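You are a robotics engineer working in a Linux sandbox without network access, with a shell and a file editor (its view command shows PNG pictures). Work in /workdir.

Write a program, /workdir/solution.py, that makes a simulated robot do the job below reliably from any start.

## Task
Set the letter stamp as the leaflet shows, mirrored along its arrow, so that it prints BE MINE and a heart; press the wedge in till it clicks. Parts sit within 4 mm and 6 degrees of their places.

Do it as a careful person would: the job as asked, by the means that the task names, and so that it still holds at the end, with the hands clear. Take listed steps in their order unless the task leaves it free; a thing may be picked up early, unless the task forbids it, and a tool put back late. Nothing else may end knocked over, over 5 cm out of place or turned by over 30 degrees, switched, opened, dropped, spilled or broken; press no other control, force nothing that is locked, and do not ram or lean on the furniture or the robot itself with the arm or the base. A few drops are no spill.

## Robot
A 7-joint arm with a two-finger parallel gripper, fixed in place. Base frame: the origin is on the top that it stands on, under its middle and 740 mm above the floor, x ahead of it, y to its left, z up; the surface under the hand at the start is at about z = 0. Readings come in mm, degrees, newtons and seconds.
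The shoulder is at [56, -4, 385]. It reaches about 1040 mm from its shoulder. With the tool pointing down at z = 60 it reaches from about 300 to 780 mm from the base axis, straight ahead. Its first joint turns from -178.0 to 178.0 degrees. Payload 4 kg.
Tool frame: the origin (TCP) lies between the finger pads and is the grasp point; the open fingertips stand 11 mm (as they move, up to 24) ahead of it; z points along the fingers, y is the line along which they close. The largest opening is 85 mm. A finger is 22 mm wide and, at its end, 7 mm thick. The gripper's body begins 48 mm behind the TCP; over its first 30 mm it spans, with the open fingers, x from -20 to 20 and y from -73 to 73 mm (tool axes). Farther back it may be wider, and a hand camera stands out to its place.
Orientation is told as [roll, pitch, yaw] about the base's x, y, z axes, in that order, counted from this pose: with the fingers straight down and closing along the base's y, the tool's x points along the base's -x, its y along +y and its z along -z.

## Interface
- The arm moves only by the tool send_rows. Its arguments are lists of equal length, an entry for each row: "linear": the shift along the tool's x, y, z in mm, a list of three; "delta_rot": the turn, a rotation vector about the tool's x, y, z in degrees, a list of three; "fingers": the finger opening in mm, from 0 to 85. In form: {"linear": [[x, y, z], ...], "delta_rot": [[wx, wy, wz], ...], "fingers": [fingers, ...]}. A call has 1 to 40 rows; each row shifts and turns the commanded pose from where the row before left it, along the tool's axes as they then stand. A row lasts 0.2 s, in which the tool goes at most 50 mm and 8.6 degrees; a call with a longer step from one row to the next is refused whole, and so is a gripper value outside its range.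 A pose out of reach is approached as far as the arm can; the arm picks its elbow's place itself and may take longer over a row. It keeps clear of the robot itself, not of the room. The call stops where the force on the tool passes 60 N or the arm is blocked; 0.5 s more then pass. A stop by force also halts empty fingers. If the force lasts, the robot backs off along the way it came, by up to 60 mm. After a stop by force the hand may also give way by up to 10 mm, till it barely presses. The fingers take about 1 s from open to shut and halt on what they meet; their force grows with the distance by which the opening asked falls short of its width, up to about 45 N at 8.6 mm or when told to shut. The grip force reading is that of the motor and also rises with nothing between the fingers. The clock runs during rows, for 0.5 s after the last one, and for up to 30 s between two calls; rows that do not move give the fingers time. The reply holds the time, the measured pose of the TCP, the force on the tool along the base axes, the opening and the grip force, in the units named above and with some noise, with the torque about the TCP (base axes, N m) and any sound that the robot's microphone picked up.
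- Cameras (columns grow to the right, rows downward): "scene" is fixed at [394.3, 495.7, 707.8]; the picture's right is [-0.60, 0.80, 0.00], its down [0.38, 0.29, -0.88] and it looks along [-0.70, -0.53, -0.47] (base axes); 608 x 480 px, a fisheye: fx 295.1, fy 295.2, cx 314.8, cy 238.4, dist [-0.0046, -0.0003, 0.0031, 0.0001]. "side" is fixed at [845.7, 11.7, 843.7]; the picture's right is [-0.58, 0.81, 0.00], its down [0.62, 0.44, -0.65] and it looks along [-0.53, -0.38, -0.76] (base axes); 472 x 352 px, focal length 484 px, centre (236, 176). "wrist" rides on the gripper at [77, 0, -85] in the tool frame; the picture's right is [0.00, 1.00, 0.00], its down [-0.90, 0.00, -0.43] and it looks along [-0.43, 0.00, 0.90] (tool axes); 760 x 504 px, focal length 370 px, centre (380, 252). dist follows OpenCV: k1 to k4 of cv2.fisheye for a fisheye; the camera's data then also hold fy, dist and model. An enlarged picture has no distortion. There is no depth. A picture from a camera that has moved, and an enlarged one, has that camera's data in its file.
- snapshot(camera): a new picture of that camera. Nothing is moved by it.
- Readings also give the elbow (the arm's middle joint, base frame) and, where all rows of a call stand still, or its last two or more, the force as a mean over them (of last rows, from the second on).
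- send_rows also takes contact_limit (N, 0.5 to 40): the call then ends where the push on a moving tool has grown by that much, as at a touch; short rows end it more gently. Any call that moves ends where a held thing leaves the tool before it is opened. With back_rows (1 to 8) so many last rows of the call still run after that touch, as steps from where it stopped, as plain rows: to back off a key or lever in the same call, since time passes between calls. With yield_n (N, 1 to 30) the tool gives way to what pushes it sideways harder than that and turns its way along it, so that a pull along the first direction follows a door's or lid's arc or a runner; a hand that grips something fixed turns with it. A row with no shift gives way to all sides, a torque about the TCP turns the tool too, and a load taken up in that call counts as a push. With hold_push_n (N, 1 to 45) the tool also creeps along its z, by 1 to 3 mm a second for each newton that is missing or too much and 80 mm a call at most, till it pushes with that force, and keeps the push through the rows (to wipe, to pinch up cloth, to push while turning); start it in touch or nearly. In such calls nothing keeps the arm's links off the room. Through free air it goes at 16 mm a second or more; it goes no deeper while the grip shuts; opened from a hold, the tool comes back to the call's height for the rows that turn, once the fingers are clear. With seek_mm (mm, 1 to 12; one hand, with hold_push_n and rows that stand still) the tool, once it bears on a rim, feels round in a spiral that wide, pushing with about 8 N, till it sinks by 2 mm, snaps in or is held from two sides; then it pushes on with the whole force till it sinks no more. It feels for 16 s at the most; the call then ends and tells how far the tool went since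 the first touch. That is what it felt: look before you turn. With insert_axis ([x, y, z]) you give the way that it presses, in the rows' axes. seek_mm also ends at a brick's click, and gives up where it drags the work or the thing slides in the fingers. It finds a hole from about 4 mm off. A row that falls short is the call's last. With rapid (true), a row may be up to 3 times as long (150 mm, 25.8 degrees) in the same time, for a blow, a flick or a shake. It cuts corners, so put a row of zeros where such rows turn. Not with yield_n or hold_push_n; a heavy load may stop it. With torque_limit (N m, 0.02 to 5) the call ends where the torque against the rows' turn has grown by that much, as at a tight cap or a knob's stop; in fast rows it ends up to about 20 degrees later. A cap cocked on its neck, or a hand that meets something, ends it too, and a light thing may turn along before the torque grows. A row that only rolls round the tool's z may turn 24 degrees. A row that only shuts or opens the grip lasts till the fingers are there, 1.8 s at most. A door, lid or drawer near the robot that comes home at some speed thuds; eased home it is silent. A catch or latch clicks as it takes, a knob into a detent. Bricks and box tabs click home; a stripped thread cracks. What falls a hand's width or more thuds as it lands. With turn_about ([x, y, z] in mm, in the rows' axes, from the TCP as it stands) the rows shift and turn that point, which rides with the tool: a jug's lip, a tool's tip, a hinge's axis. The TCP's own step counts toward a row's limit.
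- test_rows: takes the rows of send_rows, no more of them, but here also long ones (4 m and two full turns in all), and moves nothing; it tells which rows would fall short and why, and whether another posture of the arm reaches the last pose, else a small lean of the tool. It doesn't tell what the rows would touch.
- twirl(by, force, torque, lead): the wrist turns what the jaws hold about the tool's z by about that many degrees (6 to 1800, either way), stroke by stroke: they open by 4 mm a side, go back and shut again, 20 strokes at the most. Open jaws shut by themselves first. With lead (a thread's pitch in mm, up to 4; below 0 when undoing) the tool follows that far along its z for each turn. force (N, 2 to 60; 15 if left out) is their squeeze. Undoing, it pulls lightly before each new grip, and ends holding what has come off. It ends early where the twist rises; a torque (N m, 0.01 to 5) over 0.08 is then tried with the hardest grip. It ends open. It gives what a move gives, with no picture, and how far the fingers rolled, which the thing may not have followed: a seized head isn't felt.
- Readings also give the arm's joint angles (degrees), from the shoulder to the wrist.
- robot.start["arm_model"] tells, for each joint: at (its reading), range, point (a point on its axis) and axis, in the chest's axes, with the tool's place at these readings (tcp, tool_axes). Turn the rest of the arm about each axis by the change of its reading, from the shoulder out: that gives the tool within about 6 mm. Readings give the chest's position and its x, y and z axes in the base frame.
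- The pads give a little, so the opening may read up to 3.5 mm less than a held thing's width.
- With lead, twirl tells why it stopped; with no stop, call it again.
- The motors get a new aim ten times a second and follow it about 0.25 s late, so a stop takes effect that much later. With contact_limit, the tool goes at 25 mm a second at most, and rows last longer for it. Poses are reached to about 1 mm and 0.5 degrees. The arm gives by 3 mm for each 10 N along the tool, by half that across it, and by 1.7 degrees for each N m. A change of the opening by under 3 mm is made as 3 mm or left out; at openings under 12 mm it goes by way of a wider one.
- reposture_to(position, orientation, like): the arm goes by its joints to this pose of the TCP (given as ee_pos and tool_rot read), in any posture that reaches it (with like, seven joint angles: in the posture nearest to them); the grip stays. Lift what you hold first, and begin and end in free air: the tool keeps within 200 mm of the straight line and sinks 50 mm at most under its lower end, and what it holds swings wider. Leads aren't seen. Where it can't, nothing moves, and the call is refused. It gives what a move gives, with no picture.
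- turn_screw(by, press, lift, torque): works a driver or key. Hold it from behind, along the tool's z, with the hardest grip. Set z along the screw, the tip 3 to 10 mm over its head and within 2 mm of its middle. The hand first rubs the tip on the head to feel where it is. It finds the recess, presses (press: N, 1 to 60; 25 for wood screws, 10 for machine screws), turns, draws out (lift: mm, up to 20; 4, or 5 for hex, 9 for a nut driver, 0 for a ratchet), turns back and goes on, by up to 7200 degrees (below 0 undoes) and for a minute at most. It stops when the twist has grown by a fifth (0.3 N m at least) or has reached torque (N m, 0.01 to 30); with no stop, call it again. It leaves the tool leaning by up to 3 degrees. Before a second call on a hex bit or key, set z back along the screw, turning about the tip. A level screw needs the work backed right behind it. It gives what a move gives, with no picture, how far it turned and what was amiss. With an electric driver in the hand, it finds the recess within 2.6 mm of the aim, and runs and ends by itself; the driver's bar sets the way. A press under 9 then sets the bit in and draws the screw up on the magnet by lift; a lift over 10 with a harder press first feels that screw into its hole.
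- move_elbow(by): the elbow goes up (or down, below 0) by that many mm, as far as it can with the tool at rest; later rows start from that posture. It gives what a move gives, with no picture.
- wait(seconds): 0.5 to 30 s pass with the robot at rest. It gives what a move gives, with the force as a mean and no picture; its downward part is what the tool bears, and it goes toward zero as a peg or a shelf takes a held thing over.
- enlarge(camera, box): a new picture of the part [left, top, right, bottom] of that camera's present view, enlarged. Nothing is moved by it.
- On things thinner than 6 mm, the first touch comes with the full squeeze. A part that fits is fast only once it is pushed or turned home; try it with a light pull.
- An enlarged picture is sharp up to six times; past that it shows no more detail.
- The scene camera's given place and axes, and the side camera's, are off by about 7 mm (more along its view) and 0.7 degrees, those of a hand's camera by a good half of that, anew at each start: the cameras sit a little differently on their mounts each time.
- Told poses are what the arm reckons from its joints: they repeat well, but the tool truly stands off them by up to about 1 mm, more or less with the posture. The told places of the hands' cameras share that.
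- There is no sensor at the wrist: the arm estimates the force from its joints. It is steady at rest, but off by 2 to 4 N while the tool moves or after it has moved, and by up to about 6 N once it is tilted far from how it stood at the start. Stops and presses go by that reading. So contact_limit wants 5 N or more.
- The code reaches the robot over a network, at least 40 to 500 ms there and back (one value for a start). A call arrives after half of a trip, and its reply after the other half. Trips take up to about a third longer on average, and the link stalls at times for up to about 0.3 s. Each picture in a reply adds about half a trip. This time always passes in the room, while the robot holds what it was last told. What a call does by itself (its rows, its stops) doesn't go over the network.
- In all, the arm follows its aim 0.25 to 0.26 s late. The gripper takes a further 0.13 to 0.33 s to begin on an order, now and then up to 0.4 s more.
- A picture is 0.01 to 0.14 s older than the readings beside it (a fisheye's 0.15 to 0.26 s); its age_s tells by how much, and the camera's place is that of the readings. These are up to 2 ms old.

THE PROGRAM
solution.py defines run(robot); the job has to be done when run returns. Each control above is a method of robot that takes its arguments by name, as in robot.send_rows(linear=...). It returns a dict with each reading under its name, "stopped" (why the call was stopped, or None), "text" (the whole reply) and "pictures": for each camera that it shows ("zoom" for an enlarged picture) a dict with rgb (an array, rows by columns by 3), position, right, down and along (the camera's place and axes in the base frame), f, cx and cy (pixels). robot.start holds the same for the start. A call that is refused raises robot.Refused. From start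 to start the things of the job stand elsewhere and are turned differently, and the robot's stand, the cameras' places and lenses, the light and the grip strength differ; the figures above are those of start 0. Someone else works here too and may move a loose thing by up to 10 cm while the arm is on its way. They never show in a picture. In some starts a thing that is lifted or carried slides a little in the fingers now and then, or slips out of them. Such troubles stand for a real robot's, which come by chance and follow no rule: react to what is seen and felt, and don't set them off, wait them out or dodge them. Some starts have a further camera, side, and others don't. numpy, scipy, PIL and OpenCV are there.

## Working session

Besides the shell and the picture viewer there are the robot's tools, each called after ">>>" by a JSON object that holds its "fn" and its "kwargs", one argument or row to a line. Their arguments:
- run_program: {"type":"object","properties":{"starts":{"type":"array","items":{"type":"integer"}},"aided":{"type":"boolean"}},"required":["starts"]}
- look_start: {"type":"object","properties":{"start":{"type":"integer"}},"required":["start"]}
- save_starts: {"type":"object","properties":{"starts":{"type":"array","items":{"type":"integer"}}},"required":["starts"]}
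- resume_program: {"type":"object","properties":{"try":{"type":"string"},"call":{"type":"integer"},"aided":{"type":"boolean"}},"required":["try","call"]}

Start 0 reads:
time_s: 0.0
ee_pos: [374.2, -344.4, 255.2]
tool_rot: [0.0, 0.0, 0.0]
wrist_force: [0.0, 0.0, 0.0]
torque: [0.0, 0.0, 0.0]
opening: 85.2
finger_force: 0.0
joint angles: [-44.2, 30.1, 5.3, 95.8, -3.3, 54.3, -129.3]
elbow: [208.0, -151.0, 749.0]
chest position: [0.2, -0.1, 384.9]
chest axes: [[1.0, 0.0, 0.0], [0.0, 1.0, 0.0], [0.0, 0.0, 1.0]]
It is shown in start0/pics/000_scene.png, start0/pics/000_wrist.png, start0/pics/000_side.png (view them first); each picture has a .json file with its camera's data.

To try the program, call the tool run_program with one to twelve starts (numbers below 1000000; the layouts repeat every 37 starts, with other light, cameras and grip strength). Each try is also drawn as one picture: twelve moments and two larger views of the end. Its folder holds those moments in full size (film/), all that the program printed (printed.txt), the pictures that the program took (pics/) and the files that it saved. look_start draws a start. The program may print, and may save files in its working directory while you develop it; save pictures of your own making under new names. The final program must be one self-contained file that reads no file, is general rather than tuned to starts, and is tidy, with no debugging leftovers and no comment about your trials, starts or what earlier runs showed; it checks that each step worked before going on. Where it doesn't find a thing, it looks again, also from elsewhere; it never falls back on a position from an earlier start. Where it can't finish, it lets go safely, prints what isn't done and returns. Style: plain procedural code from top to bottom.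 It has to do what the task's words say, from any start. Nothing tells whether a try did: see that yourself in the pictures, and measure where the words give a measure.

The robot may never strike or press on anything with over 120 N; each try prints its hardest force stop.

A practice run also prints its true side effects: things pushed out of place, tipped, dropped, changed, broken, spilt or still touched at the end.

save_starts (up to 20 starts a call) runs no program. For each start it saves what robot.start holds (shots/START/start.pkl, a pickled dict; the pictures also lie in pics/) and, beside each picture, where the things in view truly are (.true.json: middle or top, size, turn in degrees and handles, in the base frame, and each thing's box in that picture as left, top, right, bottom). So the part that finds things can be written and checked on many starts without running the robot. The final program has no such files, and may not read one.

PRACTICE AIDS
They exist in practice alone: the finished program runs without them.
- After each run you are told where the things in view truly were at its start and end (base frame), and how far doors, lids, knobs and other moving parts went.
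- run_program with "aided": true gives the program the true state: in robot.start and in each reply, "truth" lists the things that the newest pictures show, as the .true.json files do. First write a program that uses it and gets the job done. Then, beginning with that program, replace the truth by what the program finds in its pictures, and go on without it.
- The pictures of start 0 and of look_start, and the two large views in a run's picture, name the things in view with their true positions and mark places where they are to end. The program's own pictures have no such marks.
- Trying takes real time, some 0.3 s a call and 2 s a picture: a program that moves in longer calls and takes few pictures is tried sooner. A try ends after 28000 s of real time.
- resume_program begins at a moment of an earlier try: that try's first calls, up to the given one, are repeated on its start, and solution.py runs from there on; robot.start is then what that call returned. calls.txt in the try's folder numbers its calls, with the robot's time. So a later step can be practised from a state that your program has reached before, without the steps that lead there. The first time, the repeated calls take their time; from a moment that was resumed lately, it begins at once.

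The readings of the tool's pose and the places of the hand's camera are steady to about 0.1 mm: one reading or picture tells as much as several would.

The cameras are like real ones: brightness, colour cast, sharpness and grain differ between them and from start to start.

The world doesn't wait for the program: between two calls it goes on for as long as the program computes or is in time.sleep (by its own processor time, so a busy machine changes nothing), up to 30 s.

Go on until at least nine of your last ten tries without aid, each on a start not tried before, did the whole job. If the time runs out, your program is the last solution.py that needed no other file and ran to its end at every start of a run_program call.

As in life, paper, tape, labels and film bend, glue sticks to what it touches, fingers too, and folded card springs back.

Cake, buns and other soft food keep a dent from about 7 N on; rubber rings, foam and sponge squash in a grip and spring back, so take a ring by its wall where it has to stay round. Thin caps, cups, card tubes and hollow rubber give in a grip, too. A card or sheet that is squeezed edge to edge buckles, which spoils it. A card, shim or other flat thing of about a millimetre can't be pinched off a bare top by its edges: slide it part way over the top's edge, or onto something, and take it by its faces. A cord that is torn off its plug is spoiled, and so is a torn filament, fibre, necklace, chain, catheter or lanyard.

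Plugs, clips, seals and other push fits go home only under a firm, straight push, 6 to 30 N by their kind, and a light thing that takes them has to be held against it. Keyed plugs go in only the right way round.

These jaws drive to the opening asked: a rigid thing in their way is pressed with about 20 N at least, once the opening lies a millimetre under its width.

```bash
cd /workdir; ls -laR . | head -50; cat start0/pics/*.json; nproc; free -g; python3 -c "import cv2,scipy,numpy,sys;print(cv2.__version__,scipy.__version__,numpy.__version__,sys.version)"
```

```text
.:
total 16
drwxr-xr-x  4 agent agent 4096 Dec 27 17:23 .
drwxr-xr-x 22 root  root  4096 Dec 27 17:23 ..
drwxr-xr-x  2 agent agent 4096 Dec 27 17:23 pics
drwxr-xr-x  3 agent agent 4096 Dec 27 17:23 start0

./pics:
total 8
drwxr-xr-x 2 agent agent 4096 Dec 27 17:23 .
drwxr-xr-x 4 agent agent 4096 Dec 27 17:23 ..

./start0:
total 12
drwxr-xr-x 3 agent agent 4096 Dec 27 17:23 .
drwxr-xr-x 4 agent agent 4096 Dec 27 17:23 ..
drwxr-xr-x 2 agent agent 4096 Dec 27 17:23 pics

./start0/pics:
total 1224
drwxr-xr-x 2 agent agent   4096 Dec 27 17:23 .
drwxr-xr-x 3 agent agent   4096 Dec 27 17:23 ..
-rw-r--r-- 1 agent agent    269 Jan  1  1970 000_scene.json
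-rw-r--r-- 1 agent agent 355760 Jan  1  1970 000_scene.png
-rw-r--r-- 1 agent agent    193 Jan  1  1970 000_side.json
-rw-r--r-- 1 agent agent 262000 Jan  1  1970 000_side.png
-rw-r--r-- 1 agent agent    194 Jan  1  1970 000_wrist.json
-rw-r--r-- 1 agent agent 612908 Jan  1  1970 000_wrist.png
{"position": [394.3, 495.7, 707.8], "right": [-0.6024, 0.7982, 0.0], "down": [0.3792, 0.2861, -0.88], "along": [-0.7024, -0.5301, -0.475], "f": 295.1, "cx": 314.8, "cy": 238.4, "fy": 295.2, "dist": [-0.0046, -0.0003, 0.0031, 0.0001], "model": "fisheye", "age_s": 0.247}{"position": [845.7, 11.7, 843.7], "right": [-0.5812, 0.8138, 0.0], "down": [0.6191, 0.4421, -0.649], "along": [-0.5282, -0.3772, -0.7608], "f": 483.6, "cx": 236.0, "cy": 176.0, "age_s": 0.117}{"position": [296.3, -343.9, 339.6], "right": [0.0018, 1.0, 0.0003], "down": [0.9024, -0.0017, 0.4309], "along": [0.4309, -0.0004, -0.9024], "f": 369.9, "cx": 380.0, "cy": 252.0, "age_s": 0.107}2
               total        used        free      shared  buff/cache   available
Mem:               3           0           3           0           0           3
Swap:              0           0           0
4.12.0 1.16.1 2.3.5 3.13.15 (main, Aug  5 2026, 12:25:43) [GCC 15.3.0]
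```

View /workdir/start0/pics/000_scene.png

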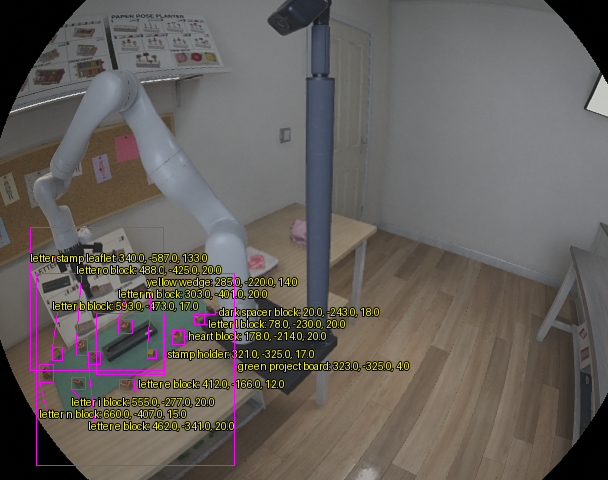

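View /workdir/start0/pics/000_wrist.png

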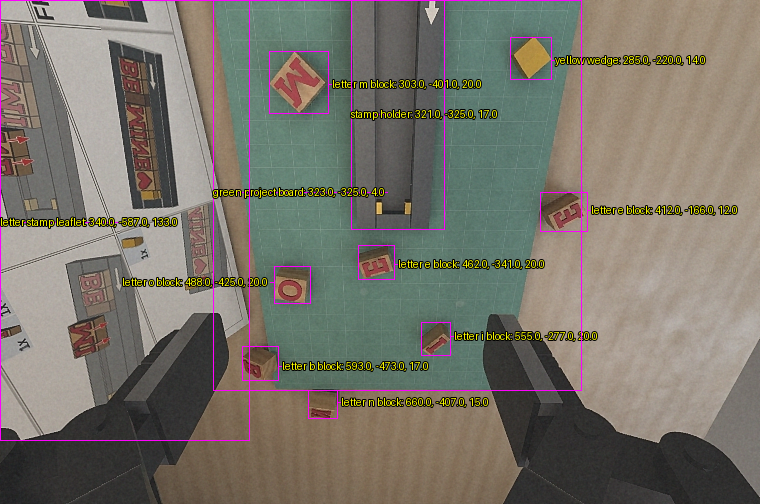

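View /workdir/start0/pics/000_side.png

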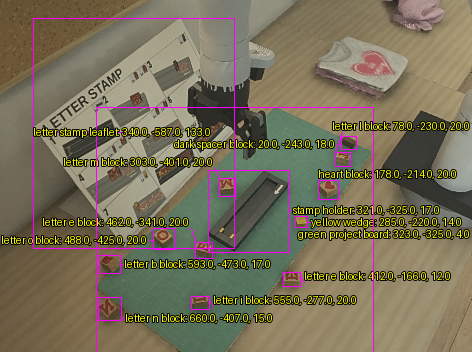

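>>> {"fn": "save_starts", "kwargs": {
  "starts": [0,1,2,3,4,5,6,7,8,9,10,11,12,13,14,15,16,17,18,19]
}}

```text
shots/0: start.pkl, pics/000_scene.true.json, pics/000_wrist.true.json, pics/000_side.true.json
shots/1: start.pkl, pics/000_scene.true.json, pics/000_wrist.true.json, pics/000_side.true.json
shots/2: start.pkl, pics/000_scene.true.json, pics/000_wrist.true.json, pics/000_side.true.json
shots/3: start.pkl, pics/000_scene.true.json, pics/000_wrist.true.json, pics/000_side.true.json
shots/4: start.pkl, pics/000_scene.true.json, pics/000_wrist.true.json, pics/000_side.true.json
shots/5: start.pkl, pics/000_scene.true.json, pics/000_wrist.true.json, pics/000_side.true.json
shots/6: start.pkl, pics/000_scene.true.json, pics/000_wrist.true.json, pics/000_side.true.json
shots/7: start.pkl, pics/000_scene.true.json, pics/000_wrist.true.json, pics/000_side.true.json
shots/8: start.pkl, pics/000_scene.true.json, pics/000_wrist.true.json, pics/000_side.true.json
shots/9: start.pkl, pics/000_scene.true.json, pics/000_wrist.true.json, pics/000_side.true.json
shots/10: start.pkl, pics/000_scene.true.json, pics/000_wrist.true.json, pics/000_side.true.json
shots/11: start.pkl, pics/000_scene.true.json, pics/000_wrist.true.json, pics/000_side.true.json
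shots/12: start.pkl, pics/000_scene.true.json, pics/000_wrist.true.json, pics/000_side.true.json
shots/13: start.pkl, pics/000_scene.true.json, pics/000_wrist.true.json, pics/000_side.true.json
shots/14: start.pkl, pics/000_scene.true.json, pics/000_wrist.true.json, pics/000_side.true.json
shots/15: start.pkl, pics/000_scene.true.json, pics/000_wrist.true.json, pics/000_side.true.json
shots/16: start.pkl, pics/000_scene.true.json, pics/000_wrist.true.json, pics/000_side.true.json
shots/17: start.pkl, pics/000_scene.true.json, pics/000_wrist.true.json, pics/000_side.true.json
shots/18: start.pkl, pics/000_scene.true.json, pics/000_wrist.true.json, pics/000_side.true.json
shots/19: start.pkl, pics/000_scene.true.json, pics/000_wrist.true.json, pics/000_side.true.json
```

>>> {"fn": "look_start", "kwargs": {
  "start": 1
}}

```text
time_s: 0.0
ee_pos: [226.1, 432.2, 326.0]
tool_rot: [0.0, 0.0, 0.0]
wrist_force: [0.0, 0.0, 0.0]
torque: [0.0, 0.0, 0.0]
opening: 85.2
finger_force: 0.2
joint angles: [65.7, 25.1, -4.5, 89.6, 2.1, 65.4, 109.3]
elbow: [138.0, 159.9, 766.2]
chest position: [0.0, -0.0, 384.7]
chest axes: [[1.0, -0.0002, 0.0], [0.0002, 1.0, 0.0], [0.0, 0.0, 1.0]]
pictures: runs/002_start1/pics/000_scene.png, runs/002_start1/pics/000_wrist.png, runs/002_start1/pics/000_side.png
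```

```bash
cd /workdir; cat shots/0/pics/000_scene.true.json; echo; cat shots/0/pics/000_wrist.true.json; echo; python3 -c "
import pickle
d=pickle.load(open('shots/0/start.pkl','rb'))
for k,v in d.items():
    if k!='pictures': print(k,':',v)
for k,v in d['pictures'].items(): print(k,{a:(b.shape if a=='rgb' else b) for a,b in v.items()})
"
```

```text
{"time_s": 0.0, "things": [{"name": "letter b block", "centre": [593.0, -473.0, 17.0], "size": [21.0, 30.0, 24.0], "yaw": -180.0, "tilt": 28, "foot_top_z": [0.0, 35.0], "box": [52, 347, 62, 360]}, {"name": "letter e block", "centre": [412.0, -166.0, 12.0], "size": [18.0, 30.0, 24.0], "yaw": 33.0, "tilt": 0, "foot_top_z": [0.0, 24.0], "box": [119, 379, 134, 391]}, {"name": "dark spacer block", "centre": [20.0, -243.0, 18.0], "size": [14.0, 30.0, 20.0], "yaw": 177.0, "tilt": 0, "foot_top_z": [8.0, 28.0], "box": [205, 305, 215, 314]}, {"name": "letter m block", "centre": [303.0, -401.0, 20.0], "size": [31.0, 30.0, 24.0], "yaw": -45.0, "tilt": 0, "foot_top_z": [8.0, 32.0], "box": [118, 319, 132, 333]}, {"name": "letter i block", "centre": [555.0, -277.0, 20.0], "size": [11.0, 30.0, 24.0], "yaw": 46.0, "tilt": 0, "foot_top_z": [8.0, 32.0], "box": [71, 377, 85, 389]}, {"name": "letter n block", "centre": [660.0, -407.0, 15.0], "size": [24.0, 30.0, 24.0], "yaw": 170.0, "tilt": 20, "foot_top_z": [0.0, 30.0], "box": [39, 364, 53, 382]}, {"name": "letter e block", "centre": [462.0, -341.0, 20.0], "size": [18.0, 30.0, 24.0], "yaw": 18.0, "tilt": 0, "foot_top_z": [8.0, 32.0], "box": [88, 351, 100, 364]}, {"name": "heart block", "centre": [178.0, -214.0, 20.0], "size": [28.0, 30.0, 24.0], "yaw": 67.0, "tilt": 0, "foot_top_z": [8.0, 32.0], "box": [172, 330, 184, 344]}, {"name": "yellow wedge", "centre": [285.0, -220.0, 14.0], "size":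 [12.0, 20.0, 22.0], "yaw": -137.0, "tilt": 90, "foot_top_z": [8.0, 20.0], "box": [147, 349, 156, 358]}, {"name": "stamp holder", "centre": [321.0, -325.0, 17.0], "size": [207.0, 66.0, 17.0], "yaw": 180.0, "tilt": 0, "foot_top_z": [8.0, 25.0], "box": [96, 313, 164, 374]}, {"name": "green project board", "centre": [323.0, -325.0, 4.0], "size": [640.0, 280.0, 8.0], "yaw": 180.0, "tilt": 0, "foot_top_z": [0.0, 8.0], "box": [36, 273, 234, 465]}, {"name": "letter o block", "centre": [488.0, -425.0, 20.0], "size": [26.0, 30.0, 24.0], "yaw": 170.0, "tilt": 0, "foot_top_z": [8.0, 32.0], "box": [76, 339, 87, 355]}, {"name": "letter stamp leaflet", "centre": [340.0, -587.0, 133.0], "size": [420.0, 193.0, 265.0], "yaw": -178.0, "tilt": 0, "foot_top_z": [0.0, 265.0], "box": [30, 227, 163, 370]}, {"name": "letter l block", "centre": [78.0, -230.0, 20.0], "size": [16.0, 30.0, 24.0], "yaw": -168.0, "tilt": 0, "foot_top_z": [8.0, 32.0], "box": [194, 314, 204, 324]}]}
{"time_s": 0.0, "things": [{"name": "letter b block", "centre": [593.0, -473.0, 17.0], "size": [21.0, 30.0, 24.0], "yaw": -180.0, "tilt": 28, "foot_top_z": [0.0, 35.0], "box": [242, 346, 278, 380]}, {"name": "letter e block", "centre": [412.0, -166.0, 12.0], "size": [18.0, 30.0, 24.0], "yaw": 33.0, "tilt": 0, "foot_top_z": [0.0, 24.0], "box": [540, 192, 587, 231]}, {"name": "dark spacer block", "centre": [20.0, -243.0, 18.0], "size": [14.0, 30.0, 20.0], "yaw": 177.0, "tilt": 0, "foot_top_z": [8.0, 28.0]}, {"name": "letter m block", "centre": [303.0, -401.0, 20.0], "size": [31.0, 30.0, 24.0], "yaw": -45.0, "tilt": 0, "foot_top_z": [8.0, 32.0], "box": [269, 51, 328, 113]}, {"name": "letter i block", "centre": [555.0, -277.0, 20.0], "size": [11.0, 30.0, 24.0], "yaw": 46.0, "tilt": 0, "foot_top_z": [8.0, 32.0], "box": [421, 322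, 450, 355]}, {"name": "letter n block", "centre": [660.0, -407.0, 15.0], "size": [24.0, 30.0, 24.0], "yaw": 170.0, "tilt": 20, "foot_top_z": [0.0, 30.0], "box": [308, 390, 337, 418]}, {"name": "letter e block", "centre": [462.0, -341.0, 20.0], "size": [18.0, 30.0, 24.0], "yaw": 18.0, "tilt": 0, "foot_top_z": [8.0, 32.0], "box": [358, 245, 394, 279]}, {"name": "heart block", "centre": [178.0, -214.0, 20.0], "size": [28.0, 30.0, 24.0], "yaw": 67.0, "tilt": 0, "foot_top_z": [8.0, 32.0]}, {"name": "yellow wedge", "centre": [285.0, -220.0, 14.0], "size": [12.0, 20.0, 22.0], "yaw": -137.0, "tilt": 90, "foot_top_z": [8.0, 20.0], "box": [510, 37, 551, 79]}, {"name": "stamp holder", "centre": [321.0, -325.0, 17.0], "size": [207.0, 66.0, 17.0], "yaw": 180.0, "tilt": 0, "foot_top_z": [8.0, 25.0], "box": [351, 0, 444, 229]}, {"name": "green project board", "centre": [323.0, -325.0, 4.0], "size": [640.0, 280.0, 8.0], "yaw": 180.0, "tilt": 0, "foot_top_z": [0.0, 8.0], "box": [213, 0, 581, 390]}, {"name": "letter o block", "centre": [488.0, -425.0, 20.0], "size": [26.0, 30.0, 24.0], "yaw": 170.0, "tilt": 0, "foot_top_z": [8.0, 32.0], "box": [274, 266, 310, 303]}, {"name": "letter stamp leaflet", "centre": [340.0, -587.0, 133.0], "size": [420.0, 193.0, 265.0], "yaw": -178.0, "tilt": 0, "foot_top_z": [0.0, 265.0], "box": [0, 0, 249, 440]}, {"name": "letter l block", "centre": [78.0, -230.0, 20.0], "size": [16.0, 30.0, 24.0], "yaw": -168.0, "tilt": 0, "foot_top_z": [8.0, 32.0]}]}
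stopped : None
text : time_s: 0.0
ee_pos: [374.2, -344.4, 255.2]
tool_rot: [0.0, 0.0, 0.0]
wrist_force: [0.0, 0.0, 0.0]
torque: [0.0, 0.0, 0.0]
opening: 85.2
finger_force: 0.0
joint angles: [-44.2, 30.1, 5.3, 95.8, -3.3, 54.3, -129.3]
elbow: [208.0, -151.0, 749.0]
chest position: [0.2, -0.1, 384.9]
chest axes: [[1.0, 0.0, 0.0], [0.0, 1.0, 0.0], [0.0, 0.0, 1.0]]
time_s : 0.0
ee_pos : [374.2, -344.4, 255.2]
tool_rot : [0.0, 0.0, 0.0]
wrist_force : [0.0, 0.0, 0.0]
torque : [0.0, 0.0, 0.0]
opening : 85.2
finger_force : 0.0
joint angles : [-44.2, 30.1, 5.3, 95.8, -3.3, 54.3, -129.3]
elbow : [208.0, -151.0, 749.0]
chest position : [0.2, -0.1, 384.9]
chest axes : [[1.0, 0.0, 0.0], [0.0, 1.0, 0.0], [0.0, 0.0, 1.0]]
arm_model : {'at': [-44.24, 30.07, 5.32, 95.82, -3.29, 54.25, -129.27], 'range': [[-175.0, 175.0], [-126.0, 126.0], [-175.0, 175.0], [2.0, 145.0], [-175.0, 175.0], [-117.0, 117.0], [-175.0, 175.0]], 'point': [[60.0, 0.0, -128.3], [56.3, -3.9, 0.0], [127.3, -82.0, 182.1], [207.7, -151.3, 363.9], [319.4, -278.2, 241.8], [374.0, -344.7, 179.9], [374.1, -344.5, 12.5]], 'axis': [[0.0, 0.0, 1.0], [0.6976, 0.7164, 0.0], [-0.359, 0.3496, -0.8654], [0.7522, 0.6573, -0.0465], [-0.5134, 0.6287, 0.5841], [0.7747, 0.6324, 0.0001], [-0.0002, 0.0, 1.0]], 'slides': [False, False, False, False, False, False, False], 'tcp': [374.1, -344.5, -129.6], 'tool_axes': [[-1.0, 0.0008, -0.0002], [0.0008, 1.0, 0.0], [0.0002, 0.0, -1.0]]}
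scene {'position': array([394.3, 495.7, 707.8]), 'right': array([-0.6024,  0.7982,  0.    ]), 'down': array([ 0.3792,  0.2861, -0.88  ]), 'along': array([-0.7024, -0.5301, -0.475 ]), 'f': 295.1, 'cx': 314.8, 'cy': 238.4, 'fy': 295.2, 'dist': array([-0.0046, -0.0003,  0.0031,  0.0001]), 'model': 'fisheye', 'age_s': 0.247, 'rgb': (480, 608, 3)}
wrist {'position': array([ 296.3, -343.9,  339.6]), 'right': array([1.8e-03, 1.0e+00, 3.0e-04]), 'down': array([ 0.9024, -0.0017,  0.4309]), 'along': array([ 4.309e-01, -4.000e-04, -9.024e-01]), 'f': 369.9, 'cx': 380.0, 'cy': 252.0, 'age_s': 0.107, 'rgb': (504, 760, 3)}
side {'position': array([845.7,  11.7, 843.7]), 'right': array([-0.5812,  0.8138,  0.    ]), 'down': array([ 0.6191,  0.4421, -0.649 ]), 'along': array([-0.5282, -0.3772, -0.7608]), 'f': 483.6, 'cx': 236.0, 'cy': 176.0, 'age_s': 0.117, 'rgb': (352, 472, 3)}
```

View /workdir/runs/002_start1/pics/000_wrist.png

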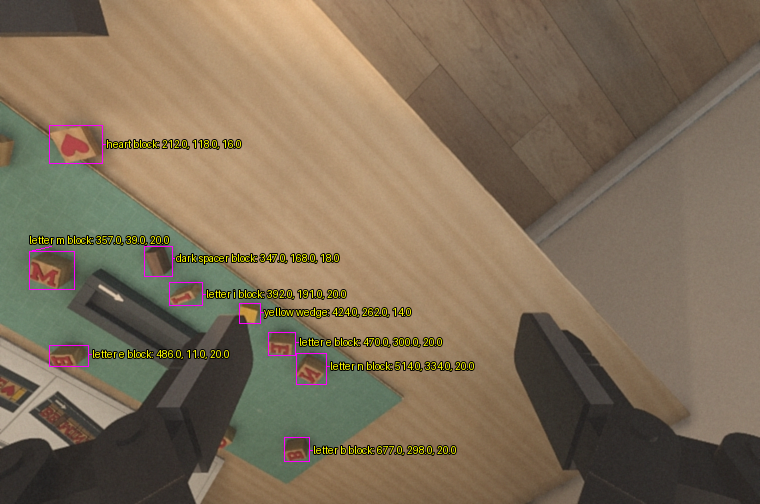

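View /workdir/runs/002_start1/pics/000_scene.png

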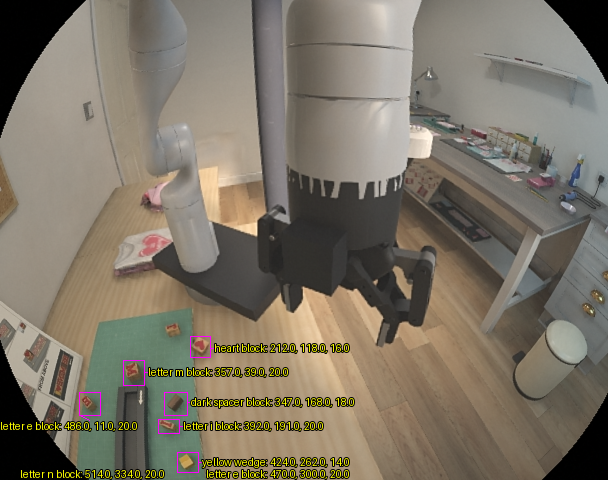

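>>> {"fn": "save_starts", "kwargs": {
  "starts": [20,21,22,23,24,25,26,27,28,29,30,31,32,33,34,35,36]
}}

```text
shots/20: start.pkl, pics/000_scene.true.json, pics/000_wrist.true.json, pics/000_side.true.json
shots/21: start.pkl, pics/000_scene.true.json, pics/000_wrist.true.json, pics/000_side.true.json
shots/22: start.pkl, pics/000_scene.true.json, pics/000_wrist.true.json, pics/000_side.true.json
shots/23: start.pkl, pics/000_scene.true.json, pics/000_wrist.true.json, pics/000_side.true.json
shots/24: start.pkl, pics/000_scene.true.json, pics/000_wrist.true.json, pics/000_side.true.json
shots/25: start.pkl, pics/000_scene.true.json, pics/000_wrist.true.json, pics/000_side.true.json
shots/26: start.pkl, pics/000_scene.true.json, pics/000_wrist.true.json, pics/000_side.true.json
shots/27: start.pkl, pics/000_scene.true.json, pics/000_wrist.true.json, pics/000_side.true.json
shots/28: start.pkl, pics/000_scene.true.json, pics/000_wrist.true.json, pics/000_side.true.json
shots/29: start.pkl, pics/000_scene.true.json, pics/000_wrist.true.json, pics/000_side.true.json
shots/30: start.pkl, pics/000_scene.true.json, pics/000_wrist.true.json, pics/000_side.true.json
shots/31: start.pkl, pics/000_scene.true.json, pics/000_wrist.true.json, pics/000_side.true.json
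shots/32: start.pkl, pics/000_scene.true.json, pics/000_wrist.true.json, pics/000_side.true.json
shots/33: start.pkl, pics/000_scene.true.json, pics/000_wrist.true.json, pics/000_side.true.json
shots/34: start.pkl, pics/000_scene.true.json, pics/000_wrist.true.json, pics/000_side.true.json
shots/35: start.pkl, pics/000_scene.true.json, pics/000_wrist.true.json, pics/000_side.true.json
shots/36: start.pkl, pics/000_scene.true.json, pics/000_wrist.true.json, pics/000_side.true.json
```

```bash
cd /workdir; cat > tab.py <<'E'
import json,glob,pickle,numpy as np
for s in range(37):
    T={}
    try: d=pickle.load(open(f'shots/{s}/start.pkl','rb'))
    except: continue
    for f in glob.glob(f'shots/{s}/pics/*.true.json'):
        for t in json.load(open(f))['things']:
            T[(t['name'],tuple(t['centre']))]=t
    print('==',s,d['ee_pos'],d['tool_rot'],list(d['pictures']),[ (k,v['rgb'].shape[:2],v['f']) for k,v in d['pictures'].items()])
    for k,t in sorted(T.items()):
        c=t['centre']
        print('   ',t['name'].ljust(22),c,t['size'],t['yaw'],t['tilt'],t['foot_top_z'],'r=%d'%np.hypot(c[0],c[1]), [k for k in t if k not in('name','centre','size','yaw','tilt','foot_top_z','box')])
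E
python3 tab.py | head -120
```

```text
== 0 [374.2, -344.4, 255.2] [0.0, 0.0, 0.0] ['scene', 'wrist', 'side'] [('scene', (480, 608), 295.1), ('wrist', (504, 760), 369.9), ('side', (352, 472), 483.6)]
    dark spacer block      [20.0, -243.0, 18.0] [14.0, 30.0, 20.0] 177.0 0 [8.0, 28.0] r=243 []
    green project board    [323.0, -325.0, 4.0] [640.0, 280.0, 8.0] 180.0 0 [0.0, 8.0] r=458 []
    heart block            [178.0, -214.0, 20.0] [28.0, 30.0, 24.0] 67.0 0 [8.0, 32.0] r=278 []
    letter b block         [593.0, -473.0, 17.0] [21.0, 30.0, 24.0] -180.0 28 [0.0, 35.0] r=758 []
    letter e block         [412.0, -166.0, 12.0] [18.0, 30.0, 24.0] 33.0 0 [0.0, 24.0] r=444 []
    letter e block         [462.0, -341.0, 20.0] [18.0, 30.0, 24.0] 18.0 0 [8.0, 32.0] r=574 []
    letter i block         [555.0, -277.0, 20.0] [11.0, 30.0, 24.0] 46.0 0 [8.0, 32.0] r=620 []
    letter l block         [78.0, -230.0, 20.0] [16.0, 30.0, 24.0] -168.0 0 [8.0, 32.0] r=242 []
    letter m block         [303.0, -401.0, 20.0] [31.0, 30.0, 24.0] -45.0 0 [8.0, 32.0] r=502 []
    letter n block         [660.0, -407.0, 15.0] [24.0, 30.0, 24.0] 170.0 20 [0.0, 30.0] r=775 []
    letter o block         [488.0, -425.0, 20.0] [26.0, 30.0, 24.0] 170.0 0 [8.0, 32.0] r=647 []
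    letter stamp leaflet   [340.0, -587.0, 133.0] [420.0, 193.0, 265.0] -178.0 0 [0.0, 265.0] r=678 []
    stamp holder           [321.0, -325.0, 17.0] [207.0, 66.0, 17.0] 180.0 0 [8.0, 25.0] r=456 []
    yellow wedge           [285.0, -220.0, 14.0] [12.0, 20.0, 22.0] -137.0 90 [8.0, 20.0] r=360 []
== 1 [226.1, 432.2, 326.0] [0.0, 0.0, 0.0] ['scene', 'wrist', 'side'] [('scene', (480, 608), 295.1), ('wrist', (504, 760), 369.9), ('side', (352, 472), 476.6)]
    dark spacer block      [347.0, 168.0, 18.0] [14.0, 30.0, 20.0] -87.0 0 [8.0, 28.0] r=385 []
    heart block            [212.0, 118.0, 16.0] [28.0, 30.0, 24.0] -79.0 21 [0.0, 32.0] r=242 []
    letter b block         [677.0, 298.0, 20.0] [21.0, 30.0, 24.0] 13.0 0 [8.0, 32.0] r=739 []
    letter e block         [470.0, 300.0, 20.0] [18.0, 30.0, 24.0] 172.0 0 [8.0, 32.0] r=557 []
    letter e block         [486.0, 11.0, 20.0] [18.0, 30.0, 24.0] -179.0 0 [8.0, 32.0] r=486 []
    letter i block         [392.0, 191.0, 20.0] [11.0, 30.0, 24.0] 20.0 0 [8.0, 32.0] r=436 []
    letter m block         [357.0, 39.0, 20.0] [31.0, 30.0, 24.0] 62.0 0 [8.0, 32.0] r=359 []
    letter n block         [514.0, 334.0, 20.0] [24.0, 30.0, 24.0] -36.0 0 [8.0, 32.0] r=612 []
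    yellow wedge           [424.0, 262.0, 14.0] [12.0, 20.0, 22.0] -109.0 90 [8.0, 20.0] r=498 []
== 2 [360.3, 224.5, 318.0] [0.0, 0.0, 0.0] ['scene', 'wrist', 'side'] [('scene', (480, 608), 295.1), ('wrist', (504, 760), 369.9), ('side', (352, 472), 483.6)]
    dark spacer block      [372.0, 191.0, 18.0] [14.0, 30.0, 20.0] -177.0 0 [8.0, 28.0] r=418 []
    green project board    [458.0, 140.0, 4.0] [640.0, 280.0, 8.0] -135.0 0 [0.0, 8.0] r=478 []
    heart block            [252.0, -81.0, 20.0] [28.0, 30.0, 24.0] -164.0 0 [8.0, 32.0] r=264 []
    letter b block         [395.0, 271.0, 20.0] [21.0, 30.0, 24.0] -171.0 0 [8.0, 32.0] r=479 []
    letter e block         [430.0, -14.0, 20.0] [18.0, 30.0, 24.0] 42.0 0 [8.0, 32.0] r=430 []
    letter e block         [466.0, 268.0, 20.0] [18.0, 30.0, 24.0] 99.0 0 [8.0, 32.0] r=537 []
    letter i block         [584.0, 411.0, 20.0] [11.0, 30.0, 24.0] -77.0 0 [8.0, 32.0] r=714 []
    letter l block         [218.0, 34.0, 20.0] [16.0, 30.0, 24.0] -123.0 0 [8.0, 32.0] r=220 []
    letter m block         [484.0, 25.0, 20.0] [31.0, 30.0, 24.0] 66.0 0 [8.0, 32.0] r=484 []
    letter n block         [501.0, 302.0, 20.0] [24.0, 30.0, 24.0] 14.0 0 [8.0, 32.0] r=584 []
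    letter o block         [646.0, 186.0, 20.0] [26.0, 30.0, 24.0] -145.0 0 [8.0, 32.0] r=672 []
    stamp holder           [457.0, 139.0, 17.0] [207.0, 66.0, 17.0] -135.0 0 [8.0, 25.0] r=477 []
    yellow wedge           [749.0, 309.0, 12.0] [12.0, 20.0, 22.0] 45.0 63 [-2.0, 26.0] r=810 []
== 3 [497.1, 148.5, 281.7] [0.0, 0.0, 0.0] ['scene', 'wrist', 'side'] [('scene', (480, 608), 295.1), ('wrist', (504, 760), 369.9), ('side', (352, 472), 423.4)]
    dark spacer block      [381.0, -151.0, 18.0] [14.0, 30.0, 20.0] 133.0 0 [8.0, 28.0] r=409 []
    green project board    [564.0, 105.0, 4.0] [640.0, 280.0, 8.0] -135.0 0 [0.0, 8.0] r=573 []
    heart block            [285.0, -50.0, 20.0] [28.0, 30.0, 24.0] 142.0 0 [8.0, 32.0] r=289 []
    letter b block         [865.0, 166.0, 11.0] [21.0, 30.0, 24.0] -56.0 90 [0.0, 21.0] r=880 []
    letter e block         [431.0, 211.0, 9.0] [18.0, 30.0, 24.0] -118.0 90 [0.0, 18.0] r=479 []
    letter e block         [686.0, 245.0, 20.0] [18.0, 30.0, 24.0] 152.0 0 [8.0, 32.0] r=728 []
    letter i block         [587.0, 297.0, 20.0] [11.0, 30.0, 24.0] 145.0 0 [8.0, 32.0] r=657 []
    letter l block         [324.0, -1.0, 20.0] [16.0, 30.0, 24.0] -123.0 0 [8.0, 32.0] r=324 []
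    letter m block         [605.0, -33.0, 20.0] [31.0, 30.0, 24.0] -118.0 0 [8.0, 32.0] r=605 []
    letter n block         [774.0, 312.0, 20.0] [24.0, 30.0, 24.0] 149.0 0 [8.0, 32.0] r=834 []
    letter o block         [752.0, 150.0, 20.0] [26.0, 30.0, 24.0] -145.0 0 [8.0, 32.0] r=766 []
    letter stamp leaflet   [760.0, -70.0, 133.0] [420.0, 193.0, 265.0] -135.0 0 [0.0, 265.0] r=763 []
    stamp holder           [563.0, 103.0, 17.0] [207.0, 66.0, 17.0] -135.0 0 [8.0, 25.0] r=572 []
    yellow wedge           [473.0, 236.0, 6.0] [12.0, 20.0, 22.0] 53.0 90 [0.0, 12.0] r=528 []
== 4 [241.8, 453.5, 346.2] [0.0, 0.0, 0.1] ['scene', 'wrist', 'side'] [('scene', (480, 608), 295.1), ('wrist', (504, 760), 369.9), ('side', (352, 472), 415.8)]
    dark spacer block      [112.0, 381.0, 7.0] [14.0, 30.0, 20.0] 91.0 90 [0.0, 14.0] r=397 []
    green project board    [275.0, 573.0, 4.0] [640.0, 280.0, 8.0] -90.0 0 [0.0, 8.0] r=635 []
    heart block            [127.0, 480.0, 18.0] [28.0, 30.0, 24.0] -35.0 21 [0.0, 36.0] r=496 []
    letter b block         [122.0, 816.0, 17.0] [21.0, 30.0, 24.0] -67.0 24 [0.0, 34.0] r=825 []
    letter e block         [212.0, 466.0, 20.0] [18.0, 30.0, 24.0] -84.0 0 [8.0, 32.0] r=511 []
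    letter e block         [403.0, 440.0, 20.0] [18.0, 30.0, 24.0] -33.0 0 [8.0, 32.0] r=596 []
    letter i block         [154.0, 593.0, 20.0] [11.0, 30.0, 24.0] 50.0 0 [8.0, 32.0] r=612 []
    letter l block         [180.0, 328.0, 20.0] [16.0, 30.0, 24.0] -78.0 0 [8.0, 32.0] r=374 []
    letter m block         [305.0, 433.0, 20.0] [31.0, 30.0, 24.0] -143.0 0 [8.0, 32.0] r=529 []
    letter n block         [177.0, 812.0, 20.0] [24.0, 30.0, 24.0] -114.0 0 [8.0, 32.0] r=831 []
    letter stamp leaflet   [537.0, 573.0, 133.0] [420.0, 193.0, 265.0] -90.0 0 [0.0, 265.0] r=785 []
    stamp holder           [275.0, 571.0, 17.0] [207.0, 66.0, 17.0] -90.0 0 [8.0, 25.0] r=633 []
    yellow wedge           [203.0, 600.0, 14.0] [12.0, 20.0, 22.0] 18.0 90 [8.0, 20.0] r=633 []
== 5 [229.2, 452.1, 285.7] [0.1, 0.0, -0.1] ['scene', 'wrist', 'side'] [('scene', (480, 608), 295.1), ('wrist', (504, 760), 369.9), ('side', (352, 472), 435.7)]
    dark spacer block      [322.0, -76.0, 18.0] [14.0, 30.0, 20.0] 8.0 0 [8.0, 28.0] r=330 []
    heart block            [385.0, 217.0, 16.0] [28.0, 30.0, 24.0] 146.0 20 [0.0, 32.0] r=441 []
    letter b block         [589.0, 443.0, 11.0] [21.0, 30.0, 24.0] -48.0 90 [0.0, 21.0] r=737 []
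    letter e block         [451.0, 253.0, 20.0] [18.0, 30.0, 24.0] -44.0 0 [8.0, 32.0] r=517 []
    letter e block         [633.0, 155.0, 20.0] [18.0, 30.0, 24.0] 85.0 0 [8.0, 32.0] r=651 []
    letter i block         [519.0, 228.0, 20.0] [11.0, 30.0, 24.0] 177.0 0 [8.0, 32.0] r=566 []
    letter m block         [404.0, -5.0, 20.0] [31.0, 30.0, 24.0] -100.0 0 [8.0, 32.0] r=404 []
    letter n block         [547.0, 280.0, 20.0] [24.0, 30.0, 24.0] -17.0 0 [8.0, 32.0] r=614 []
    yellow wedge           [601.0, 313.0, 14.0] [12.0, 20.0, 22.0] -105.0 90 [8.0, 20.0] r=677 []
== 6 [324.1, 265.3, 279.0] [0.0, 0.0, 0.0] ['scene', 'wrist', 'side'] [('scene', (480, 608), 295.1), ('wrist', (504, 760), 369.9), ('side', (352, 472), 406.2)]
    dark spacer block      [279.0, -92.0, 10.0] [14.0, 30.0, 20.0] 58.0 0 [0.0, 20.0] r=293 []
    green project board    [529.0, 140.0, 4.0] [640.0, 280.0, 8.0] -135.0 0 [0.0, 8.0] r=547 []
    heart block            [368.0, -110.0, 20.0] [28.0, 30.0, 24.0] -90.0 0 [8.0, 32.0] r=384 []
    letter b block         [506.0, 297.0, 20.0] [21.0, 30.0, 24.0] 18.0 0 [8.0, 32.0] r=586 []
    letter e block         [368.0, 129.0, 20.0] [18.0, 30.0, 24.0] 37.0 0 [8.0, 32.0] r=389 []
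    letter e block         [550.0, 34.0, 20.0] [18.0, 30.0, 24.0] 52.0 0 [8.0, 32.0] r=551 []
    letter i block         [780.0, 364.0, 12.0] [11.0, 30.0, 24.0] -41.0 0 [0.0, 24.0] r=860 []
    letter l block         [289.0, 34.0, 20.0] [16.0, 30.0, 24.0] -123.0 0 [8.0, 32.0] r=290 []
    letter m block         [359.0, -1.0, 20.0] [31.0, 30.0, 24.0] -102.0 0 [8.0, 32.0] r=359 []
    letter n block         [772.0, 259.0, 20.0] [24.0, 30.0, 24.0] 121.0 0 [8.0, 32.0] r=814 []
    stamp holder           [528.0, 139.0, 17.0] [207.0, 66.0, 17.0] -135.0 0 [8.0, 25.0] r=545 []
    yellow wedge           [589.0, 362.0, 14.0] [12.0, 20.0, 22.0] 162.0 90 [8.0, 20.0] r=691 []
== 7 [542.9, 36.1, 267.3] [0.0, -0.2, 0.0] ['scene', 'wrist', 'side'] [('scene', (480, 608), 295.1), ('wrist', (504, 760), 369.9), ('side', (352, 472), 470.3)]
    dark spacer block      [398.0, -145.0, 18.0] [14.0, 30.0, 20.0] -156.0 0 [8.0, 28.0] r=423 []
    green project board    [529.0, 140.0, 4.0] [640.0, 280.0, 8.0] -135.0 0 [0.0, 8.0] r=547 []
    heart block            [450.0, 268.0, 18.0] [28.0, 30.0, 24.0] -22.0 25 [0.0, 37.0] r=523 []
    letter b block         [518.0, 368.0, 12.0] [21.0, 30.0, 24.0] -89.0 0 [0.0, 24.0] r=635 []
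    letter e block         [416.0, -103.0, 20.0] [18.0, 30.0, 24.0] -166.0 0 [8.0, 32.0] r=428 []
    letter e block         [634.0, 220.0, 20.0] [18.0, 30.0, 24.0] 140.0 0 [8.0, 32.0] r=671 []
    letter i block         [784.0, 307.0, 20.0] [11.0, 30.0, 24.0] -129.0 0 [8.0, 32.0] r=841 []
    letter l block         [289.0, 34.0, 20.0] [16.0, 30.0, 24.0] -123.0 0 [8.0, 32.0] r=290 []
    letter m block         [651.0, 131.0, 20.0] [31.0, 30.0, 24.0] 175.0 0 [8.0, 32.0] r=664 []
    letter n block         [825.0, 257.0, 20.0] [24.0, 30.0, 24.0] -37.0 0 [8.0, 32.0] r=864 []
    letter o block         [716.0, 186.0, 20.0] [26.0, 30.0, 24.0] -145.0 0 [8.0, 32.0] r=739 []
    letter stamp leaflet   [682.0, -69.0, 133.0] [420.0, 193.0, 265.0] -136.0 0 [0.0, 265.0] r=685 []
    stamp holder           [528.0, 139.0, 17.0] [207.0, 66.0, 17.0] -135.0 0 [8.0, 25.0] r=545 []
    yellow wedge           [589.0, 341.0, 14.0] [12.0, 20.0, 22.0] -12.0 90 [8.0, 20.0] r=680 []
== 8 [469.1, -96.4, 354.8] [0.0, -0.1, 0.0] ['scene', 'wrist', 'side'] [('scene', (480, 608), 295.1), ('wrist', (504, 760), 369.9), ('side', (352, 472), 483.6)]
    dark spacer block      [350.0, -179.0, 18.0] [14.0, 30.0, 20.0] 130.0 0 [8.0, 28.0] r=393 []
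    green project board    [529.0, 69.0, 4.0] [640.0, 280.0, 8.0] -135.0 0 [0.0, 8.0] r=533 []
    heart block            [264.0, -96.0, 20.0] [28.0, 30.0, 24.0] 133.0 0 [8.0, 32.0] r=280 []
    letter b block         [511.0, 237.0, 20.0] [21.0, 30.0, 24.0] 28.0 0 [8.0, 32.0] r=563 []
    letter e block         [430.0, 76.0, 20.0] [18.0, 30.0, 24.0] -68.0 0 [8.0, 32.0] r=436 []
    letter e block         [599.0, 27.0, 20.0] [18.0, 30.0, 24.0] 143.0 0 [8.0, 32.0] r=599 []
    letter i block         [751.0, 311.0, 17.0] [11.0, 30.0, 24.0] -37.0 27 [0.0, 35.0] r=812 []
    letter l block         [288.0, -37.0, 20.0] [16.0, 30.0, 24.0] -123.0 0 [8.0, 32.0] r=290 []
    letter m block         [553.0, -76.0, 20.0] [31.0, 30.0, 24.0] 67.0 0 [8.0, 32.0] r=558 []
    letter n block         [527.0, 297.0, 12.0] [24.0, 30.0, 24.0] -106.0 90 [0.0, 24.0] r=604 []
    letter stamp leaflet   [689.0, -139.0, 133.0] [420.0, 193.0, 265.0] -135.0 0 [0.0, 265.0] r=702 []
    stamp holder           [528.0, 68.0, 17.0] [207.0, 66.0, 17.0] -135.0 0 [8.0, 25.0] r=532 []
    yellow wedge           [495.0, 165.0, 14.0] [12.0, 20.0, 22.0] -164.0 90 [8.0, 20.0] r=521 []Traceback (most recent call last):
  File "/workdir/tab.py", line 12, in <module>
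    print('   ',t['name'].ljust(22),c,t['size'],t['yaw'],t['tilt'],t['foot_top_z'],'r=%d'%np.hypot(c[0],c[1]), [k for k in t if k not in('name','centre','size','yaw','tilt','foot_top_z','box')])
    ~~~~~^^^^^^^^^^^^^^^^^^^^^^^^^^^^^^^^^^^^^^^^^^^^^^^^^^^^^^^^^^^^^^^^^^^^^^^^^^^^^^^^^^^^^^^^^^^^^^^^^^^^^^^^^^^^^^^^^^^^^^^^^^^^^^^^^^^^^^^^^^^^^^^^^^^^^^^^^^^^^^^^^^^^^^^^^^^^^^^^^^^^^^^^^
BrokenPipeError: [Errno 32] Broken pipe
```

```bash
cd /workdir; cat > tab.py <<'E'
import json,glob,pickle,numpy as np
def truth(s):
    T={}
    for f in glob.glob(f'shots/{s}/pics/*.true.json'):
        for t in json.load(open(f))['things']:
            T[(t['name'],tuple(t['centre']))]=t
    return [t for k,t in sorted(T.items())]
if __name__=='__main__':
  for s in range(37):
    d=pickle.load(open(f'shots/{s}/start.pkl','rb'))
    T=truth(s)
    h=[t for t in T if 'holder' in t['name']]
    l=[t for t in T if 'leaflet' in t['name']]
    o=[]
    for t in T:
        c=t['centre']; n=t['name'].replace('letter ','').replace(' block','').replace('yellow ','').replace('dark ','')
        if any(k in n for k in('holder','board','leaflet')): continue
        r=np.hypot(c[0],c[1])
        if (t['tilt']!=(90 if n=='wedge' else 0)) or r>780 or r<290: o.append(f"{n}:t{t['tilt']} r{r:.0f} z{t['foot_top_z'][0]:.0f}-{t['foot_top_z'][1]:.0f}")
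    print(s,len(T),[int(x) for x in d['ee_pos']],'side' in d['pictures'],'H',h and (h[0]['centre'][:2],h[0]['yaw']),'|',' | '.join(o))
E
python3 tab.py
```

```text
0 14 [374, -344, 255] True H ([321.0, -325.0], 180.0) | spacer:t0 r244 z8-28 | heart:t0 r278 z8-32 | b:t28 r759 z0-35 | l:t0 r243 z8-32 | n:t20 r775 z0-30
1 9 [226, 432, 326] True H [] | heart:t21 r243 z0-32
2 13 [360, 224, 318] True H ([457.0, 139.0], -135.0) | heart:t0 r265 z8-32 | l:t0 r221 z8-32 | wedge:t63 r810 z-2-26
3 14 [497, 148, 281] True H ([563.0, 103.0], -135.0) | heart:t0 r289 z8-32 | b:t90 r881 z0-21 | e:t90 r480 z0-18 | n:t0 r835 z8-32
4 13 [241, 453, 346] True H ([275.0, 571.0], -90.0) | spacer:t90 r397 z0-14 | heart:t21 r497 z0-36 | b:t24 r825 z0-34 | n:t0 r831 z8-32
5 9 [229, 452, 285] True H [] | heart:t20 r442 z0-32 | b:t90 r737 z0-21
6 12 [324, 265, 279] True H ([528.0, 139.0], -135.0) | i:t0 r861 z0-24 | n:t0 r814 z8-32
7 14 [542, 36, 267] True H ([528.0, 139.0], -135.0) | heart:t25 r524 z0-37 | i:t0 r842 z8-32 | n:t0 r864 z8-32
8 13 [469, -96, 354] True H ([528.0, 68.0], -135.0) | heart:t0 r281 z8-32 | i:t27 r813 z0-35 | n:t90 r605 z0-24
9 11 [395, 371, 316] True H ([598.0, 139.0], -135.0) | e:t90 r337 z0-18
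10 11 [476, 270, 356] True H [] | n:t0 r941 z8-32 | wedge:t104 r740 z0-25
11 14 [232, 393, 282] True H ([325.0, 321.0], -90.0) | spacer:t90 r406 z0-14 | l:t0 r243 z8-32 | wedge:t80 r738 z-2-14
12 9 [327, 325, 325] True H [] | spacer:t18 r288 z0-28 | b:t0 r792 z8-32
13 14 [540, 259, 267] True H ([598.0, 139.0], -135.0) | o:t0 r809 z8-32 | wedge:t80 r781 z-2-14
14 14 [520, 165, 313] True H ([598.0, 139.0], -135.0) | b:t0 r784 z8-32 | o:t0 r809 z8-32 | wedge:t90 r827 z8-20
15 11 [334, 323, 259] True H ([492.0, 32.0], -135.0) | 
16 14 [51, -421, 291] True H ([139.0, -528.0], 135.0) | spacer:t0 r248 z8-28 | b:t90 r856 z0-21 | n:t0 r826 z8-32
17 12 [412, 353, 269] True H ([457.0, 68.0], -135.0) | 
18 9 [245, 467, 316] True H [] | b:t0 r871 z8-32 | n:t0 r859 z8-32
19 13 [382, -195, 259] True H ([498.0, -38.0], -45.0) | spacer:t30 r616 z0-33 | heart:t0 r785 z8-32 | n:t23 r485 z0-35
20 12 [452, 311, 319] True H ([457.0, 68.0], -135.0) | heart:t0 r191 z8-32 | e:t29 r497 z0-35
21 14 [436, 199, 313] True H ([528.0, 139.0], -135.0) | wedge:t62 r815 z-2-19
22 12 [407, 176, 353] True H ([422.0, 33.0], -135.0) | wedge:t80 r423 z-2-14
23 13 [384, 200, 281] True H ([325.0, 421.0], -90.0) | b:t22 r794 z0-33 | i:t90 r510 z0-11 | wedge:t80 r687 z-2-14
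24 9 [360, 407, 321] True H [] | b:t0 r796 z8-32
25 12 [525, 246, 306] True H ([492.0, 32.0], -135.0) | b:t0 r782 z8-32 | n:t90 r754 z0-24
26 11 [502, -207, 317] True H [] | heart:t13 r399 z0-33 | e:t90 r499 z0-18
27 13 [270, 371, 355] True H ([379.0, 325.0], 0.0) | heart:t0 r794 z8-32 | n:t18 r484 z0-34
28 9 [263, 475, 274] True H [] | spacer:t90 r352 z0-14 | wedge:t90 r815 z8-20
29 9 [305, 448, 253] True H [] | b:t20 r726 z0-35
30 14 [500, 213, 345] True H ([325.0, 321.0], -90.0) | l:t0 r243 z8-32
31 13 [538, 74, 344] True H ([492.0, 32.0], -135.0) | e:t90 r276 z0-18 | i:t24 r648 z0-34 | n:t18 r795 z0-32
32 13 [520, -156, 326] True H ([563.0, 103.0], -135.0) | heart:t24 r386 z0-35 | n:t0 r864 z8-32 | wedge:t90 r888 z0-12
33 12 [506, -196, 356] True H ([498.0, -38.0], -45.0) | 
34 13 [387, 256, 265] True H ([492.0, 103.0], -135.0) | e:t0 r250 z8-32 | l:t0 r253 z8-32 | wedge:t80 r492 z-2-14
35 14 [450, -178, 356] True H ([457.0, -3.0], -135.0) | b:t90 r715 z0-21 | e:t0 r274 z8-32 | l:t0 r243 z8-32
36 13 [543, 5, 294] True H ([422.0, 33.0], -135.0) | heart:t0 r287 z8-32 | e:t0 r232 z0-24 | n:t16 r750 z0-33
```

```bash
cd /workdir; mkdir -p dev; cat > dev/base.py <<'E'
import numpy as np, cv2, pickle
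from scipy.spatial.transform import Rotation as Rot
R0=np.diag([-1.,1,-1])
S={}
def rot_of(r): return Rot.from_euler('xyz',r['tool_rot'],degrees=True).as_matrix()@R0
def note(r):
    S['r']=r; S['p']=np.array(r['ee_pos'],float); S['R']=rot_of(r); return r
def rows(p0,R0_,p1,R1,step=40,turn=8):
    rv=Rot.from_matrix(R0_.T@R1).as_rotvec()
    n=int(max(1,np.ceil(np.linalg.norm(p1-p0)/step),np.ceil(np.degrees(np.linalg.norm(rv))/turn)))
    L=[];D=[];R=R0_
    for i in range(n):
        L.append((R.T@(p1-p0)/n).tolist());D.append(np.degrees(rv/n).tolist());R=R@Rot.from_rotvec(rv/n).as_matrix()
    return L,D
def go(robot,p,R,f=85,step=40,**k):
    L,D=rows(S['p'],S['R'],np.array(p,float),R,step)
    for i in range(0,len(L),40):
        r=note(robot.send_rows(linear=L[i:i+40],delta_rot=D[i:i+40],fingers=[f]*len(L[i:i+40]),**k))
    return r
def down(yaw,pitch=0,roll=0): return Rot.from_euler('xyz',[roll,pitch,yaw],degrees=True).as_matrix()@R0
E
cat dev/base.py > solution.py; cat >> solution.py <<'E'
def run(robot):
    note(robot.start)
    r=go(robot,[340,-420,230],down(-90,-20))
    print(r['text']); print(list(r['pictures']))
    robot.snapshot(camera='wrist')
    for b in ([100,40,380,226],[380,40,660,226],[100,180,380,366],[380,180,660,366]):
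        z=robot.enlarge(camera='wrist',box=b)
    print(z['text'],{k:(v.shape if k=='rgb' else v) for k,v in z['pictures']['zoom'].items()})
    r=go(robot,[400,-325,100],down(0))
    print(r['text'])
    robot.snapshot(camera='wrist')
    r=go(robot,[320,-325,100],down(0))
    robot.snapshot(camera='wrist')
    r=go(robot,[320,-325,100],down(-90))
    robot.snapshot(camera='wrist')
E
```

```text
(no output)
```

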